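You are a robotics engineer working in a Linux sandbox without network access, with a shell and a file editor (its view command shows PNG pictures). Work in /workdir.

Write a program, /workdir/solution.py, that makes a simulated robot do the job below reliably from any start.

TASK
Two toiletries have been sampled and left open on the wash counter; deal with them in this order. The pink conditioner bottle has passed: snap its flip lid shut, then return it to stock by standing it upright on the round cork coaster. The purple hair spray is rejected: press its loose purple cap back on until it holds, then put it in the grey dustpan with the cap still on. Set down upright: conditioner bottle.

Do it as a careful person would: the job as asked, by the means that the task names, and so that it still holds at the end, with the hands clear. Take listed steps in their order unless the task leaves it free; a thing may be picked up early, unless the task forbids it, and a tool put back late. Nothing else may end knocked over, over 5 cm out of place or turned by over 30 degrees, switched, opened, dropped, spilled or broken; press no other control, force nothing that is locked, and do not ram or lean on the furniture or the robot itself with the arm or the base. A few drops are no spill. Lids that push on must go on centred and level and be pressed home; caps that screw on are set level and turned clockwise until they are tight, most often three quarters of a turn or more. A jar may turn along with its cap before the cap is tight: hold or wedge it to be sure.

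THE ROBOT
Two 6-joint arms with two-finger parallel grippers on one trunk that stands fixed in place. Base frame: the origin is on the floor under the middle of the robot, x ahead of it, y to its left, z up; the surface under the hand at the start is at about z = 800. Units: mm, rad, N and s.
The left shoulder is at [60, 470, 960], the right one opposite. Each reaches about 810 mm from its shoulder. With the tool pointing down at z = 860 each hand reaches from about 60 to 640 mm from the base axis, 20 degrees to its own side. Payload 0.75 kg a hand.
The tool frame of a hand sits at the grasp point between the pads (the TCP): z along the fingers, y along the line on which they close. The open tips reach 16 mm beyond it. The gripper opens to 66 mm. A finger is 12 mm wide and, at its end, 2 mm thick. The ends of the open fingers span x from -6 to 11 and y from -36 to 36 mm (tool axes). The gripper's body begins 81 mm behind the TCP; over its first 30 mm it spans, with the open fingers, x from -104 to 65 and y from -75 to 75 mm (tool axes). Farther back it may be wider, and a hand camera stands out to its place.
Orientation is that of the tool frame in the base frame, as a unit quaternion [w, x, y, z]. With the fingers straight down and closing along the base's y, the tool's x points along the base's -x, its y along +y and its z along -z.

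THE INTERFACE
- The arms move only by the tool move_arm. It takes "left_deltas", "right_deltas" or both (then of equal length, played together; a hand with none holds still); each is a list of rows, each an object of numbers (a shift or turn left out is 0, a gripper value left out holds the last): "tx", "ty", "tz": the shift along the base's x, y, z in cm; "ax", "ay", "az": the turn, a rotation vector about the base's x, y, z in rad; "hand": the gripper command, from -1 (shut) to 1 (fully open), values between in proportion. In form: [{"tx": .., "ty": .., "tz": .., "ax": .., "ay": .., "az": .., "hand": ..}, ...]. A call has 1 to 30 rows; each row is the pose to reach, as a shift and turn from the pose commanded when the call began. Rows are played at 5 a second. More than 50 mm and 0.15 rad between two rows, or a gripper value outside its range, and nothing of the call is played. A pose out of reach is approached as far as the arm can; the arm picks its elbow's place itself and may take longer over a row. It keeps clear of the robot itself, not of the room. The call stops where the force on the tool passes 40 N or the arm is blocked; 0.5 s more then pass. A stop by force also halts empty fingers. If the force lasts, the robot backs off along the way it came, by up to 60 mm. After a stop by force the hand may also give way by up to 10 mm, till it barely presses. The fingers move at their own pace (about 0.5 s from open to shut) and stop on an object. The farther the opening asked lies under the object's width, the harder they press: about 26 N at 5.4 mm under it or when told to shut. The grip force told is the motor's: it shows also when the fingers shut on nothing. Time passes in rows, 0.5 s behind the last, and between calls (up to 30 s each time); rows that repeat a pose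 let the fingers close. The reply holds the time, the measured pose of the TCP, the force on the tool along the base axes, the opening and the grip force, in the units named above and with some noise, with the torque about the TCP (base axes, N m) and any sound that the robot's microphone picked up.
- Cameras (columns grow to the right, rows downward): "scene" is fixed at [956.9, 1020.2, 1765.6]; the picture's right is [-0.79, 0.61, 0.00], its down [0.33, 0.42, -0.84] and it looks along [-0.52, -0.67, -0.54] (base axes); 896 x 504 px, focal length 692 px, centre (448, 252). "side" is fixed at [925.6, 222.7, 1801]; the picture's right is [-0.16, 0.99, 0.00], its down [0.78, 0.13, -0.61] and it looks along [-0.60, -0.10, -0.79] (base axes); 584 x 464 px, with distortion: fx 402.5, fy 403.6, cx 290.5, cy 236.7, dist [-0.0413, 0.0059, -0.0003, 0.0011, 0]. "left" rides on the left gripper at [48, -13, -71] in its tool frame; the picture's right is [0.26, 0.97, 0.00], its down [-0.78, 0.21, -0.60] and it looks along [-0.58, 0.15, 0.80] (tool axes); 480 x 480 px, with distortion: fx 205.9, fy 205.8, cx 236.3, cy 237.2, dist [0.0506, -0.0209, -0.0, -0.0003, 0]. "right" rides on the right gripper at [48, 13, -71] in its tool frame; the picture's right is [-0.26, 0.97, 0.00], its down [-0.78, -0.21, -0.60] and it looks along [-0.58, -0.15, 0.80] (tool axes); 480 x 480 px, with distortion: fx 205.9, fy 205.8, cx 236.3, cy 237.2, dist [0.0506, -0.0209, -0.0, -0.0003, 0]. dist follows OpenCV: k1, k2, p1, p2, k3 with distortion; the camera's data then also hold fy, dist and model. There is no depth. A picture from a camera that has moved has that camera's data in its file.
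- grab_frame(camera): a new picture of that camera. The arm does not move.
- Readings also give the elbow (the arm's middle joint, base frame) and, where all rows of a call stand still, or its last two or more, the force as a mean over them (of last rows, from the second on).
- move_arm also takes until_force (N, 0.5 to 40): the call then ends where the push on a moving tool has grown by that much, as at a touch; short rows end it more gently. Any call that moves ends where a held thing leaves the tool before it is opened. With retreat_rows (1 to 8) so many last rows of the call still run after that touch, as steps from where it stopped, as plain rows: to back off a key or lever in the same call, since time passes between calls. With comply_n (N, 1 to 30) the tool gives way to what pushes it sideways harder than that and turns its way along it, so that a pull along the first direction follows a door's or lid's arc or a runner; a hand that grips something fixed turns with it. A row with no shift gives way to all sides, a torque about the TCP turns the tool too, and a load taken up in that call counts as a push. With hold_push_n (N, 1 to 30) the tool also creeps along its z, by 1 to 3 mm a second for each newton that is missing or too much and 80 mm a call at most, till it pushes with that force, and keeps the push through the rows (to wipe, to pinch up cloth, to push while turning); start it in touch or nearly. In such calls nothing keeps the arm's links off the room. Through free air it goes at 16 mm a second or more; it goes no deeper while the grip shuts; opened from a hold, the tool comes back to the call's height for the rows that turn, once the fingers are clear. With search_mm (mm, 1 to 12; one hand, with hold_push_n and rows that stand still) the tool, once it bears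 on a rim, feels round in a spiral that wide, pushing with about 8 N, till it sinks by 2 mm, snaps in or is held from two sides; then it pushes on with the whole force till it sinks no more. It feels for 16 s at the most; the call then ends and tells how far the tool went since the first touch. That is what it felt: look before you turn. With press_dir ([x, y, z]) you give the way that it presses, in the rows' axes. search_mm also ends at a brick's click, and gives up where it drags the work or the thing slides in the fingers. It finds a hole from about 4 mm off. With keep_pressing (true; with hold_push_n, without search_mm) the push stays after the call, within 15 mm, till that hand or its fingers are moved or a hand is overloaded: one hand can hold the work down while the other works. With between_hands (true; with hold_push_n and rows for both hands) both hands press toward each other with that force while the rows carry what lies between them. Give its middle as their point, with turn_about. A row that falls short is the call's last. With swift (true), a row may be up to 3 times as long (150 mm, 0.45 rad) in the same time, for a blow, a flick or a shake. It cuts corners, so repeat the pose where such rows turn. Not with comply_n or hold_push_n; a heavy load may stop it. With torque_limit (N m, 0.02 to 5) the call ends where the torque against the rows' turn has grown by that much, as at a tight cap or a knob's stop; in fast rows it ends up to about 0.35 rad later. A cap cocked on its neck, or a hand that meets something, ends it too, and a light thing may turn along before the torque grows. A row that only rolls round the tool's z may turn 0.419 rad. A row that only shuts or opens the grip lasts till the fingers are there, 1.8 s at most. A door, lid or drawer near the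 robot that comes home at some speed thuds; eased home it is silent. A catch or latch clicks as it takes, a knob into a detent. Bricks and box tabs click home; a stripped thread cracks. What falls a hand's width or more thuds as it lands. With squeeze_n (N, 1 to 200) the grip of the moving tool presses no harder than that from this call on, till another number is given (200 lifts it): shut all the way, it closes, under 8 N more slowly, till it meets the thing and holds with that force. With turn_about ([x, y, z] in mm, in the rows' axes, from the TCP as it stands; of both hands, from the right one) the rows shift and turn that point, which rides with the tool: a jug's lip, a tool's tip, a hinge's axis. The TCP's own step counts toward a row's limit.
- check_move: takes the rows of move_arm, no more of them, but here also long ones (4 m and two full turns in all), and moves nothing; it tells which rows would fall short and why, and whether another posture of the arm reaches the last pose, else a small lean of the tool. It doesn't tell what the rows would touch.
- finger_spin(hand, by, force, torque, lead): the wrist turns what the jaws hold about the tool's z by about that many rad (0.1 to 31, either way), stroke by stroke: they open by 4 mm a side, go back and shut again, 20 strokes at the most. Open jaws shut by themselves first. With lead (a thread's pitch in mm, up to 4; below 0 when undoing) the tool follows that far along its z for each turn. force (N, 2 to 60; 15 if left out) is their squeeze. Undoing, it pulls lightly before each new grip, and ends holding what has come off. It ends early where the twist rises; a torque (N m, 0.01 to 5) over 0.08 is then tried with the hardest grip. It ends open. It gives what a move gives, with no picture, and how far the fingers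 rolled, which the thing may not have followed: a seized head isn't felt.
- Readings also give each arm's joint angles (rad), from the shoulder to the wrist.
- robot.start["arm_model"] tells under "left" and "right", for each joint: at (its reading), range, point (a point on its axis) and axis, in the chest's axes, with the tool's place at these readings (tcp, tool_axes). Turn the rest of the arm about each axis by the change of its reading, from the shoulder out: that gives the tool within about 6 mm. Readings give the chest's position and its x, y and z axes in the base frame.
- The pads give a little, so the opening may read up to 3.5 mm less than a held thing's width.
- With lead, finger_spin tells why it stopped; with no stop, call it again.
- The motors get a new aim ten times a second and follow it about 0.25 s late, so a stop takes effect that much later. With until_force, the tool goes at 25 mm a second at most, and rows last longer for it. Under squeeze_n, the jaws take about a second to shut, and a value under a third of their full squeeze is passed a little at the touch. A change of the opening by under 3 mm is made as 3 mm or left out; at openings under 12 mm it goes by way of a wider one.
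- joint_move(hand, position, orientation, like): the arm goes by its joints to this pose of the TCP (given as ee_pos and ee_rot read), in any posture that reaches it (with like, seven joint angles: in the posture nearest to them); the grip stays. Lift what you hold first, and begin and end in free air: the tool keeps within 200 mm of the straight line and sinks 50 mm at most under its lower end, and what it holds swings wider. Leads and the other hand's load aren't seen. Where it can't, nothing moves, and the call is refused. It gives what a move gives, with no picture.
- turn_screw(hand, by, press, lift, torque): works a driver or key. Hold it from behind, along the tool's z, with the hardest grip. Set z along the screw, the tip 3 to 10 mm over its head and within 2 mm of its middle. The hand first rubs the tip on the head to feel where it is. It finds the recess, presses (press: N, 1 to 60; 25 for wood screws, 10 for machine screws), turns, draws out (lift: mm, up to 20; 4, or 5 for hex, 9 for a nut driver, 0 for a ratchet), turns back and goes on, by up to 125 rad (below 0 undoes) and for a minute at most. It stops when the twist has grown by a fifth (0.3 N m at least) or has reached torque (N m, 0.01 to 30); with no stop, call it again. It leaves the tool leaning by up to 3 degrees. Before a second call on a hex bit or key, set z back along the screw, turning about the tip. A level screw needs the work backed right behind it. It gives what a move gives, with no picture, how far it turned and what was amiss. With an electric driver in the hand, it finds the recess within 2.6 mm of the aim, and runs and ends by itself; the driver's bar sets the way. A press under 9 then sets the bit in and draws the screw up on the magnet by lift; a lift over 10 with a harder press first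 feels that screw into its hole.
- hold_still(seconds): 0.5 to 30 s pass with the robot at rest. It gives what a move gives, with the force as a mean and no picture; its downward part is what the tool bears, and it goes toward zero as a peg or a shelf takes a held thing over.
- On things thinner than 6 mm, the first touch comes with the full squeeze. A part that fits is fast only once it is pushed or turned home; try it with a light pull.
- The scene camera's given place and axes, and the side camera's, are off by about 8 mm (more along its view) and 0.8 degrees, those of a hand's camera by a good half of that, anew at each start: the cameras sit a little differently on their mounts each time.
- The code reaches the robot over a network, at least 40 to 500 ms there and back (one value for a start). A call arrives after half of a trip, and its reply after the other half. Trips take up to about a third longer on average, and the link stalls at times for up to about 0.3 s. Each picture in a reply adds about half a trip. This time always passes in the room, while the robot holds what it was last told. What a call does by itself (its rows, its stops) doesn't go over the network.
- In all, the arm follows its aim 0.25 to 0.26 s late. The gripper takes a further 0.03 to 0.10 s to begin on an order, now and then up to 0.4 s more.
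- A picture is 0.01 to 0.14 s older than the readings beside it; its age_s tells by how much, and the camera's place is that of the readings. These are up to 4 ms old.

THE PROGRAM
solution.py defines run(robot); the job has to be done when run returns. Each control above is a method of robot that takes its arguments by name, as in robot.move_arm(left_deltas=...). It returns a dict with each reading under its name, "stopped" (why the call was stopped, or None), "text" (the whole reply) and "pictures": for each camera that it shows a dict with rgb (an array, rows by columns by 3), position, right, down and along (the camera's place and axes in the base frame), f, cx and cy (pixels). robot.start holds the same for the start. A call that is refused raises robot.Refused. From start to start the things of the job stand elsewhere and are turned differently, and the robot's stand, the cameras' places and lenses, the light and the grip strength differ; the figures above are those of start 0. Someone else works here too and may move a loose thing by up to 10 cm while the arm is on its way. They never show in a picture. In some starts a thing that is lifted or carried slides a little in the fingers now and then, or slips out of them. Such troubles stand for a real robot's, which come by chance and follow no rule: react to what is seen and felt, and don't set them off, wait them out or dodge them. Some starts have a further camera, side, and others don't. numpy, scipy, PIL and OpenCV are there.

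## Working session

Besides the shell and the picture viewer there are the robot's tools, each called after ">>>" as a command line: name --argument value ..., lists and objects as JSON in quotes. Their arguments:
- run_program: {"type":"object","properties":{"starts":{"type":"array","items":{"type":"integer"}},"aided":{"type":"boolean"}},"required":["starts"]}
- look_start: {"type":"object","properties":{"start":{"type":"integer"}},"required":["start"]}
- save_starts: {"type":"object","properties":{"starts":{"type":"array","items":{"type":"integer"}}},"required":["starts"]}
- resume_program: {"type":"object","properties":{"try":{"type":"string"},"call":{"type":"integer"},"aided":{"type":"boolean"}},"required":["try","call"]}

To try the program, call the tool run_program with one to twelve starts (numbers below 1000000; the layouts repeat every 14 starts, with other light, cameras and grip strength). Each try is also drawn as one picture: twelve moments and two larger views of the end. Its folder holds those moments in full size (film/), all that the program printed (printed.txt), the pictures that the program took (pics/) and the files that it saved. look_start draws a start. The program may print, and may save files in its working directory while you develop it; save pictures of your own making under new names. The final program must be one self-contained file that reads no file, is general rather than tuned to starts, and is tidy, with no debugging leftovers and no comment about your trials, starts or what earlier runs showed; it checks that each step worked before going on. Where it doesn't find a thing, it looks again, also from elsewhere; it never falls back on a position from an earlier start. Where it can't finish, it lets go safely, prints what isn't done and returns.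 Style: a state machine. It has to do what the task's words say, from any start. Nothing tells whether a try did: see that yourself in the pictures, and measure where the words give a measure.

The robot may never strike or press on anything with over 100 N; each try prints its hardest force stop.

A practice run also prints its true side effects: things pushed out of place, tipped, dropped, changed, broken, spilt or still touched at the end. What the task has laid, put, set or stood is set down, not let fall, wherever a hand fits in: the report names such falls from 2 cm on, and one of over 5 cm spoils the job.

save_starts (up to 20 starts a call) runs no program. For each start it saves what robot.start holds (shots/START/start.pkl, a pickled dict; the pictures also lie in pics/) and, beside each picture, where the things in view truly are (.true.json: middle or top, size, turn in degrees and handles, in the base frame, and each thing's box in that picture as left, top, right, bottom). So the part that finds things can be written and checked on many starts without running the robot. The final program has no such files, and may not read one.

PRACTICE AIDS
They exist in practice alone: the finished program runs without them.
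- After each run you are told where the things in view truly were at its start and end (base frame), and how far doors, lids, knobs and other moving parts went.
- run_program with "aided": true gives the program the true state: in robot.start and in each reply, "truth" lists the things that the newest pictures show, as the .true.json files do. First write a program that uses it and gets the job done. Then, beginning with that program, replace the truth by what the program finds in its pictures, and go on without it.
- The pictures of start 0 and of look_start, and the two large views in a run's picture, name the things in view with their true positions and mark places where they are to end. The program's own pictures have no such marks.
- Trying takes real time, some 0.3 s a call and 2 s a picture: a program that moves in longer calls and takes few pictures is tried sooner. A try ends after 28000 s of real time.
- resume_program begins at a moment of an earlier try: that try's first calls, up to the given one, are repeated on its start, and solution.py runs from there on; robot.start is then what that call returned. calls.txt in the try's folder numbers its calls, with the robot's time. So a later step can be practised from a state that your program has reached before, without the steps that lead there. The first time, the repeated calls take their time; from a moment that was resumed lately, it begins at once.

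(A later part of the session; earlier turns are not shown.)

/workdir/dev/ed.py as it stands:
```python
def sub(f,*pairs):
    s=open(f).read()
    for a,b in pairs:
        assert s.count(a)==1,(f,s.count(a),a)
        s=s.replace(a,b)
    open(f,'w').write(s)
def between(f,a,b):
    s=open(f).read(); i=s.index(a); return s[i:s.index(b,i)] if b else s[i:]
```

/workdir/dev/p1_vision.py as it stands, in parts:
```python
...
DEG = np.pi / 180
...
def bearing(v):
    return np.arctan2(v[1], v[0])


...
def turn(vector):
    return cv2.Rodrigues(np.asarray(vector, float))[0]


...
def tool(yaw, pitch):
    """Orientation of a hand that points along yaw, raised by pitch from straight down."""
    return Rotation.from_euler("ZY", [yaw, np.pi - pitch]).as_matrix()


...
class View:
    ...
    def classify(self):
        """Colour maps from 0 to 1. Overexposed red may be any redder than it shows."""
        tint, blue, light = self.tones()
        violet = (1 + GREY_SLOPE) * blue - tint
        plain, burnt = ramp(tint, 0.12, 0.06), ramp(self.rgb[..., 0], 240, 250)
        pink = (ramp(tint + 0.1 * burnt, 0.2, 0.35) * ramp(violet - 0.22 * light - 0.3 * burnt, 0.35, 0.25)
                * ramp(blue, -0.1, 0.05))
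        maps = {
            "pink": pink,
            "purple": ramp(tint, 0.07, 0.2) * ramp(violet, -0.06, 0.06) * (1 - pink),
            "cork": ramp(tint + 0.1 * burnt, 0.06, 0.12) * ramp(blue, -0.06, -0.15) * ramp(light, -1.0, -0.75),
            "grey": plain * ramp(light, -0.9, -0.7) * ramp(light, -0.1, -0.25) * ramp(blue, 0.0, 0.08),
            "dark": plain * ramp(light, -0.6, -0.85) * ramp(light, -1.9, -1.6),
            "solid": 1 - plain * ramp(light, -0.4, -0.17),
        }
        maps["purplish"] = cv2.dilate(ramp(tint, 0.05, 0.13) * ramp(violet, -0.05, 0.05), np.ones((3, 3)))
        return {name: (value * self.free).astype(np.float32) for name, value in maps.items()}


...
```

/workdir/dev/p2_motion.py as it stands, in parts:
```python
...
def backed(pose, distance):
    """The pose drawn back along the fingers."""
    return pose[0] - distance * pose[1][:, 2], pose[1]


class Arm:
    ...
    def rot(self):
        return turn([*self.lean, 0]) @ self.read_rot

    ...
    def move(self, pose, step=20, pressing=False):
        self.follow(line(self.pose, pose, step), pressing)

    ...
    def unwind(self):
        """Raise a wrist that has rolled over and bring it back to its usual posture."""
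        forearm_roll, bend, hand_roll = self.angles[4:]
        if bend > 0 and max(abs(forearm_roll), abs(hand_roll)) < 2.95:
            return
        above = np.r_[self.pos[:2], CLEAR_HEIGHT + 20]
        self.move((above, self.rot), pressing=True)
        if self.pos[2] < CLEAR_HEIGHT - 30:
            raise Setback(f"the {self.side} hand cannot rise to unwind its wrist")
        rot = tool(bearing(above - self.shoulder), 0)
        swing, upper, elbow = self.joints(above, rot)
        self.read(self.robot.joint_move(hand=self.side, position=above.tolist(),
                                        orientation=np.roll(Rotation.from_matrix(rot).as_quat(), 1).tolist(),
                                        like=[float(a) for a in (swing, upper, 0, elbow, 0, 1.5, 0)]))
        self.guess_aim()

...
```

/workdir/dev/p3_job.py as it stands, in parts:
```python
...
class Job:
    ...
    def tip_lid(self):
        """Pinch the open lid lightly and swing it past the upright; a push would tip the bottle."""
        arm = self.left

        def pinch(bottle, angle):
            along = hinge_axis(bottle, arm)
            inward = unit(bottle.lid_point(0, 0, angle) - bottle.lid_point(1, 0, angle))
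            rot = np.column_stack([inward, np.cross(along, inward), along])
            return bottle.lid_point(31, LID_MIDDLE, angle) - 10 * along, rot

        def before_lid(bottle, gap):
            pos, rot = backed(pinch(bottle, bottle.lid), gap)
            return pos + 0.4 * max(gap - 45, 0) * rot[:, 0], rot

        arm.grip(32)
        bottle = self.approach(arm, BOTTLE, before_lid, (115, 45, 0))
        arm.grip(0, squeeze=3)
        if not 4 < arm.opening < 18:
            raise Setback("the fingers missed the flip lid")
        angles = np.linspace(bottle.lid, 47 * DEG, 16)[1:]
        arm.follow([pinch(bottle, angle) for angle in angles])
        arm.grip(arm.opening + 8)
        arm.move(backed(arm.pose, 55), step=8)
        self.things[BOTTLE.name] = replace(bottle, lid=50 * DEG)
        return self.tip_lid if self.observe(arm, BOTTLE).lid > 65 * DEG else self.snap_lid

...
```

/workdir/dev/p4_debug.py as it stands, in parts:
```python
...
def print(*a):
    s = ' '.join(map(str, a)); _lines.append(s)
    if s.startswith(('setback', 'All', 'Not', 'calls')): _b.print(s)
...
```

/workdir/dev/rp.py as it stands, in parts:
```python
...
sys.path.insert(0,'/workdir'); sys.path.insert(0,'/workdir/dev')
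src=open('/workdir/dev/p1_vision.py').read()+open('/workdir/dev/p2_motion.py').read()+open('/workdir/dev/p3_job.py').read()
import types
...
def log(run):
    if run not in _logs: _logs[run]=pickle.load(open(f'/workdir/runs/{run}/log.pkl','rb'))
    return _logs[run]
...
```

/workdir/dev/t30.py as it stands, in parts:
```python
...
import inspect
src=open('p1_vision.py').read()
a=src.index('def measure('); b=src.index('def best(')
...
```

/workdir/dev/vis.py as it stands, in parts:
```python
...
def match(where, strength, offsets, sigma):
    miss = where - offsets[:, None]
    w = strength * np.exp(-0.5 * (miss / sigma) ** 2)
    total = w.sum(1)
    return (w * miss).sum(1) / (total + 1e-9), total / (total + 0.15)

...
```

View /workdir/dev/s.png

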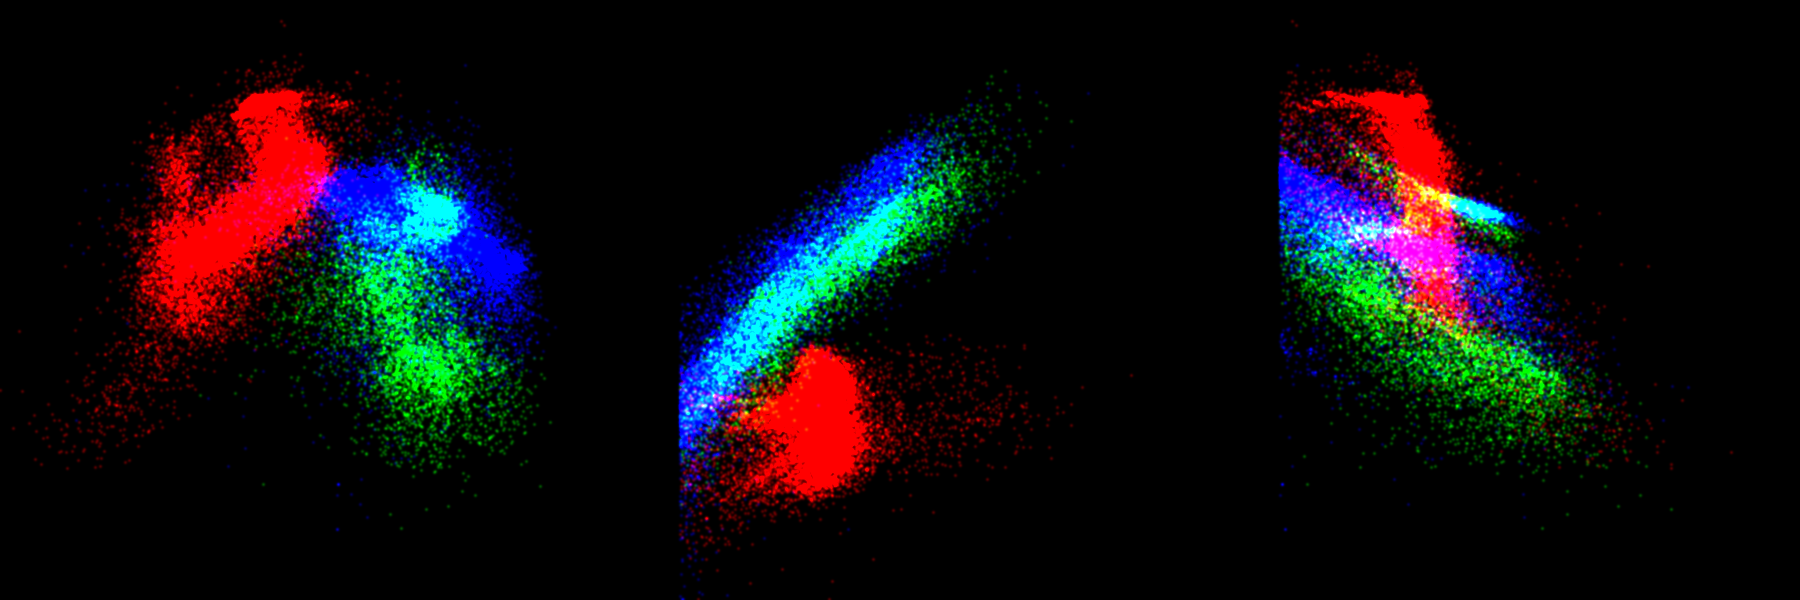

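```bash
cd /workdir/dev; python3 - <<'E'
from ed import *
sub('p1_vision.py',("- 0.3 * burnt, 0.35, 0.25)","- 0.3 * burnt, 0.41, 0.29)"))
E
python3 t39.py '021*' 5 plain,bright,warm v | cut -c1-200 | grep -v -E "fit_cap|^glare"; cd ..; (python3 dev/t1.py BOTTLE,CAP,COASTER 0 60 dev/s1.png > dev/o1.txt & python3 dev/t1.py CAN,DUSTPAN 0 60 dev/s2.png > dev/o2.txt; wait); cat dev/o1.txt dev/o2.txt
```

```text
('close', 'conditioner bottle', 'bright')             46 bad  0 fit [64.  71.6 78.8] col [70.2 80.6 91.3]
('close', 'hair spray', 'bright')                     12 bad  2 fit [65.5 67.5 71.4] col [80.8 81.4 90.9]
('close', 'hair spray', 'plain')                      12 bad  2 fit [70.8 73.  76.7] col [79.4 81.2 92.5]
('close', 'hair spray', 'warm')                       12 bad  2 fit [72.2 73.5 76.4] col [79.5 81.3 94. ]
('inspect', 'coaster', 'bright')                      24 bad  0 fit [77.9 78.8 83.3] col [42.6 49.7 68.3]
('inspect', 'coaster', 'plain')                       24 bad  0 fit [80.3 82.8 84.7] col [54.5 66.9 90.3]
('inspect', 'conditioner bottle', 'bright')           15 bad  0 fit [61. 68. 78.] col [51.3 86.  87.8]
('inspect', 'conditioner bottle', 'warm')             15 bad  0 fit [68.1 74.8 78.1] col [52.3 86.5 88.6]
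('inspect', 'dustpan', 'bright')                      22 bad  0 fit [68.5 73.2 77.9] col [53.2 54.5 65.5]
('inspect', 'dustpan', 'plain')                       22 bad  0 fit [64.4 73.3 76.4] col [60.9 67.9 90.7]
('inspect', 'dustpan', 'warm')                        22 bad  0 fit [63.  73.2 76.6] col [60.3 70.9 90.5]
conditioner bottle ok 118 wrong 2 none [] 60 time 0.3407819085650974
  ok err/q/score pct [ 0.66  3.21 13.37 30.71 39.82  0.63  0.67  0.76  0.81  0.81  0.59  0.76  0.93  1.    1.    0.39  0.53  0.7   0.78  0.81]
  wrong [(5, 'side', 8, 0.71, 0.78), (1, 'side', 2, 0.69, 0.79)]
purple cap ok 173 wrong 0 none [(2, 'side'), (10, 'side'), (48, 'side')] 4 time 0.05038929647869534
  ok err/q/score pct [ 1.39  3.61 18.06 34.76 47.67  0.66  0.84  0.86  0.87  0.87  0.36  0.64  0.88  0.99  1.    0.24  0.54  0.76  0.86  0.87]
  wrong []
coaster ok 171 wrong 0 none [(18, 'side'), (33, 'scene'), (41, 'side')] 6 time 0.07703233427471584
  ok err/q/score pct [ 0.37  3.78 14.8  35.22 52.88  0.48  0.64  0.84  0.86  0.86  0.4   0.64  1.    1.    1.    0.19  0.46  0.83  0.86  0.86]
  wrong []
hair spray ok 163 wrong 6 none [(3, 'side'), (26, 'side'), (27, 'side'), (44, 'side'), (54, 'side')] 6 time 0.14721836381488376
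  ok err/q/score pct [ 1.02  4.35 17.64 39.22 53.96  0.6   0.73  0.82  0.85  0.86  0.36  0.5   0.79  0.91  0.98  0.29  0.38  0.64  0.76  0.82]
  wrong [(19, 'right', 456, 0.65, 0.56), (47, 'right', 336, 0.58, 0.59), (28, 'right', 332, 0.59, 0.56), (53, 'right', 373, 0.65, 0.51), (2, 'side', 244, 0.65, 0.41), (19, 'scene', 237, 0.58, 0.35)]
dustpan ok 169 wrong 0 none [(23, 'side'), (28, 'scene'), (32, 'side'), (43, 'scene'), (48, 'side')] 6 time 0.5328889396455553
  ok err/q/score pct [ 0.96  3.09 11.49 31.04 44.2   0.52  0.58  0.71  0.82  0.84  0.56  0.66  0.93  1.    1.    0.32  0.41  0.67  0.78  0.81]
  wrong []
```

```bash
cd /workdir/dev; python3 - <<'E'
from ed import *
sub('p3_job.py',("        arm.move(backed(arm.pose, 55), step=8)\n","        arm.move((backed(arm.pose, 55)[0], turn(-12 * DEG * arm.rot[:, 2] * np.sign(arm.angles[6]) * SIGN) @ arm.rot), step=8)\n"))
sub('p3_job.py',("        arm.move((backed(arm.pose, 55)[0], turn(-12 * DEG * arm.rot[:, 2] * np.sign(arm.angles[6]) * SIGN) @ arm.rot), step=8)\n",
 "        arm.move((backed(arm.pose, 55)[0], pinch(bottle, 60 * DEG)[1]), step=8)  # eases the wrist off its end\n"))
sub('p2_motion.py',("max(abs(forearm_roll), abs(hand_roll)) < 2.95","max(abs(forearm_roll), abs(hand_roll)) < 3.0"),
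("rot = tool(bearing(above - self.shoulder), 0)","rot = tool(bearing(above - self.shoulder), 30 * DEG)"),
("for a in (swing, upper, 0, elbow, 0, 1.5, 0)","for a in (-swing, upper, 0, elbow, 0, 1.2, 0)"))
E
cat > t43.py <<'E'
from rp import *
import glob,os
for d in sorted(glob.glob('/workdir/runs/02[01]_*')+glob.glob('/workdir/runs/018_*')):
    r=os.path.basename(d); L=pickle.load(open(d+'/log.pkl','rb'))
    J={s:np.array([e[3][s+'_joint angles'] for e in L]) for s in('left','right')}
    F=max(np.linalg.norm(e[3][s+'_force']) for e in L for s in J)
    short=[(i,e[2]['text'].split('as the arm can:')[1][:70]) for i,e in enumerate(L[1:],1) if e[0]=='move_arm' and 'out of reach' in e[2]['text']]
    print(r,*['%s roll %.2f..%.2f bend %.2f..%.2f fr %.2f el %.2f'%(s[0],J[s][:,6].min(),J[s][:,6].max(),J[s][:,5].min(),J[s][:,5].max(),np.abs(J[s][:,4]).max(),J[s][:,3].min()) for s in J],'F %.0f'%F,short)
E
python3 t43.py
```

```text
018_start100 l roll -2.85..0.07 bend 1.17..1.83 fr 1.54 el 1.25 r roll -2.24..2.19 bend 0.39..1.94 fr 1.92 el 0.84 F 27 []
018_start101 l roll -2.96..0.01 bend 0.80..1.89 fr 1.89 el 1.29 r roll -2.48..2.47 bend 0.41..1.87 fr 1.99 el 1.19 F 24 []
018_start102 l roll -2.85..0.01 bend 0.84..1.83 fr 1.72 el 1.17 r roll -2.43..2.54 bend 0.43..1.94 fr 2.09 el 1.02 F 24 []
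018_start103 l roll -2.88..0.01 bend 0.73..1.83 fr 1.75 el 1.04 r roll -2.43..2.34 bend 0.39..1.90 fr 2.00 el 1.17 F 25 []
018_start104 l roll -3.04..0.87 bend 0.90..1.90 fr 1.72 el 1.09 r roll -2.38..2.39 bend 0.33..2.05 fr 1.96 el 0.78 F 27 []
018_start105 l roll -2.95..0.01 bend 0.83..1.82 fr 1.74 el 1.35 r roll -2.53..2.39 bend 0.36..1.89 fr 2.15 el 1.15 F 20 []
018_start106 l roll -2.91..0.00 bend 0.73..1.87 fr 1.79 el 1.21 r roll -2.59..0.87 bend 0.35..1.88 fr 1.98 el 1.16 F 21 []
018_start107 l roll -2.85..0.00 bend 0.96..1.85 fr 1.72 el 1.17 r roll -2.64..2.28 bend 0.39..1.96 fr 2.22 el 0.92 F 25 []
020_start2002 l roll -2.88..0.05 bend 0.76..1.82 fr 1.68 el 1.09 r roll -2.59..2.38 bend 0.42..1.84 fr 2.17 el 1.35 F 22 []
020_start2006 l roll -2.84..0.01 bend 0.87..1.83 fr 1.72 el 1.08 r roll -2.46..2.54 bend 0.43..2.00 fr 2.10 el 0.89 F 27 []
021_start3000 l roll -2.85..0.00 bend 0.83..1.85 fr 1.72 el 1.12 r roll -2.48..2.55 bend 0.43..1.95 fr 2.13 el 1.01 F 27 []
021_start3001 l roll -2.82..0.01 bend 0.80..1.83 fr 1.72 el 1.06 r roll -2.47..2.31 bend 0.40..1.90 fr 2.02 el 1.13 F 24 []
021_start3002 l roll -3.06..0.87 bend 0.90..2.00 fr 1.77 el 0.64 r roll -2.34..2.41 bend 0.36..2.04 fr 1.94 el 0.70 F 33 [(21, ' row 2 (row 2: joint 6 at its end (1 is at the shoulder); short by 5.0')]
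021_start3003 l roll -2.94..0.01 bend 0.83..1.82 fr 1.73 el 1.37 r roll -2.45..2.41 bend 0.30..1.88 fr 1.78 el 1.19 F 20 []
021_start3004 l roll -2.87..0.00 bend 0.73..1.86 fr 1.75 el 1.17 r roll -2.55..2.47 bend 0.42..1.84 fr 1.98 el 1.40 F 23 []
021_start3005 l roll -2.89..0.00 bend 0.90..1.85 fr 1.75 el 1.15 r roll -2.66..2.28 bend 0.41..1.96 fr 2.24 el 0.90 F 25 []
021_start3006 l roll -2.97..0.04 bend 1.05..1.83 fr 1.58 el 1.49 r roll -2.55..2.20 bend 0.41..2.08 fr 2.16 el 0.62 F 32 []
021_start3007 l roll -2.77..0.01 bend 0.97..1.89 fr 1.73 el 1.11 r roll -2.49..2.21 bend 0.44..1.90 fr 2.06 el 1.16 F 24 []
021_start3008 l roll -2.97..0.87 bend 0.89..1.89 fr 1.67 el 1.16 r roll -2.64..2.24 bend 0.35..2.02 fr 2.26 el 0.76 F 30 []
021_start3009 l roll -2.96..0.04 bend 0.81..1.82 fr 1.69 el 1.36 r roll -2.48..2.35 bend 0.32..1.91 fr 1.80 el 1.13 F 20 []
021_start3010 l roll -2.90..0.04 bend 0.75..1.82 fr 1.72 el 1.06 r roll -2.55..2.35 bend 0.43..1.86 fr 2.12 el 1.32 F 23 []
021_start3011 l roll -2.97..1.06 bend 0.69..1.91 fr 1.88 el 1.18 r roll -2.56..2.44 bend 0.54..1.89 fr 1.70 el 1.22 F 27 []
```

```bash
cd /workdir/dev; cat > t44.py <<'E'
# did anything move while no hand was near it?  did a held thing slide?
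from rp import *
import glob,os,re
for d in sorted(sum([glob.glob('/workdir/runs/'+p) for p in sys.argv[1:]],[])):
    if not os.path.exists(d+'/log.pkl'): continue
    r=os.path.basename(d); L=pickle.load(open(d+'/log.pkl','rb')); T={}; near={}; out=[]
    for i,e in enumerate(L):
        if not hasattr(e[2],'get'): continue
        P=[np.array(e[3][s+'_ee_pos']) for s in('left','right')]
        for k in T: near[k]=near.get(k) or min(np.linalg.norm(p-T[k]) for p in P)<130
        for t in e[2].get('truth') or []:
            k=t['name']+('_top' if 'top' in t else ''); c=np.array(t.get('centre',t.get('top')),float)
            if k in T and np.linalg.norm(c-T[k])>8 and not near.get(k): out.append((i,k,c-T[k]))
            T[k]=c; near[k]=min(np.linalg.norm(p-c) for p in P)<130
    for ln in open(d+'/debug.txt'):
        m=re.match(r'\s*(\d+) held (\S+).* d \[(.*?)\]',ln)
        if m and np.linalg.norm([float(x) for x in m[3].split()])>5: out.append((m[1],m[2],'slid',m[3]))
    if out: print(r,out)
E
python3 t44.py '01[3-9]*' '02*'
```

```text
Traceback (most recent call last):
  File "/workdir/dev/t44.py", line 15, in <module>
    for ln in open(d+'/debug.txt'):
              ~~~~^^^^^^^^^^^^^^^^
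FileNotFoundError: [Errno 2] No such file or directory: '/workdir/runs/013_start0/debug.txt'
```

```bash
cd /workdir/dev; sed -i "s#open(d+'/debug.txt')#open(d+('/debug.txt' if os.path.exists(d+'/debug.txt') else '/printed.txt'))#" t44.py; python3 t44.py '01[0-9]*' '02*'; ls ../runs | wc -l
```

```text
017_start11 [('144', 'hair', 'slid', '-0.7 -3.3  4.5')]
017_start8 [('142', 'hair', 'slid', '2.7 2.4 3.7')]
017_start9 [('132', 'hair', 'slid', '19.9 -1.3 -3.5')]
018_start105 [('147', 'hair', 'slid', '10.6 -0.4  7.1')]
018_start107 [('137', 'hair', 'slid', ' 0.6  0.6 -5.8')]
021_start3003 [('53', 'conditioner', 'slid', '5.3 0.5 1.8')]
021_start3004 [('51', 'conditioner', 'slid', '16.4 -1.3 10.7')]
021_start3007 [('145', 'hair', 'slid', '-4.6 -1.9  3.9')]
58
```

```bash
cd /workdir; ls; ls dev | head -100; wc -l dev/p?_*.py; cat dev/build.sh
```

```text
dev
pics
runs
shots
solution.py
start0
__pycache__
a1.py
a2.py
a3.py
bot.py
build.sh
cam.py
cases
data.py
ed.py
f1.py
f2.py
f3.py
f4.py
fr.py
fr2.py
g1.py
g2.py
g3.py
g4.py
g5.py
g6.py
h1.py
h2.py
h3.py
h4.py
kin.py
lint.py
m0.png
m1.png
m2.png
motion.py
o1.txt
o2.txt
old_p1_v1.py
old_p2_v1.py
old_p3_v1.py
ov.sh
p1_old.py
p1_v019.py
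p1_vision.py
p2_motion.py
p2_v019.py
p3_job.py
p3_v019.py
p4_debug.py
pr.sh
px.pkl
reg.py
replay.py
rp.py
s.png
s1.png
s2.png
sheet.py
t1.py
t20.py
t21.py
t22.py
t23.py
t24.py
t25.py
t26.py
t26_after.txt
t26_before.txt
t27.py
t28.py
t29.py
t30.py
t31.py
t31b.py
t32.py
t33.py
t34.py
t35.py
t36.py
t37.py
t38.py
t39.py
t40.py
t41.py
t42.py
t43.py
t44.py
truth.py
v1.py
vis.py
   483 dev/p1_old.py
   543 dev/p1_v019.py
   571 dev/p1_vision.py
   244 dev/p2_motion.py
   244 dev/p2_v019.py
   522 dev/p3_job.py
   513 dev/p3_v019.py
    96 dev/p4_debug.py
  3216 total
#!/bin/bash
cd /workdir
if [ "$1" = final ]; then cat dev/p1_vision.py dev/p2_motion.py dev/p3_job.py > solution.py; else cat dev/p1_vision.py dev/p2_motion.py dev/p3_job.py dev/p4_debug.py > solution.py; fi
python3 -c "import ast,sys; ast.parse(open('solution.py').read()); import solution" && wc -l solution.py; rm -rf __pycache__
python3 dev/lint.py
```

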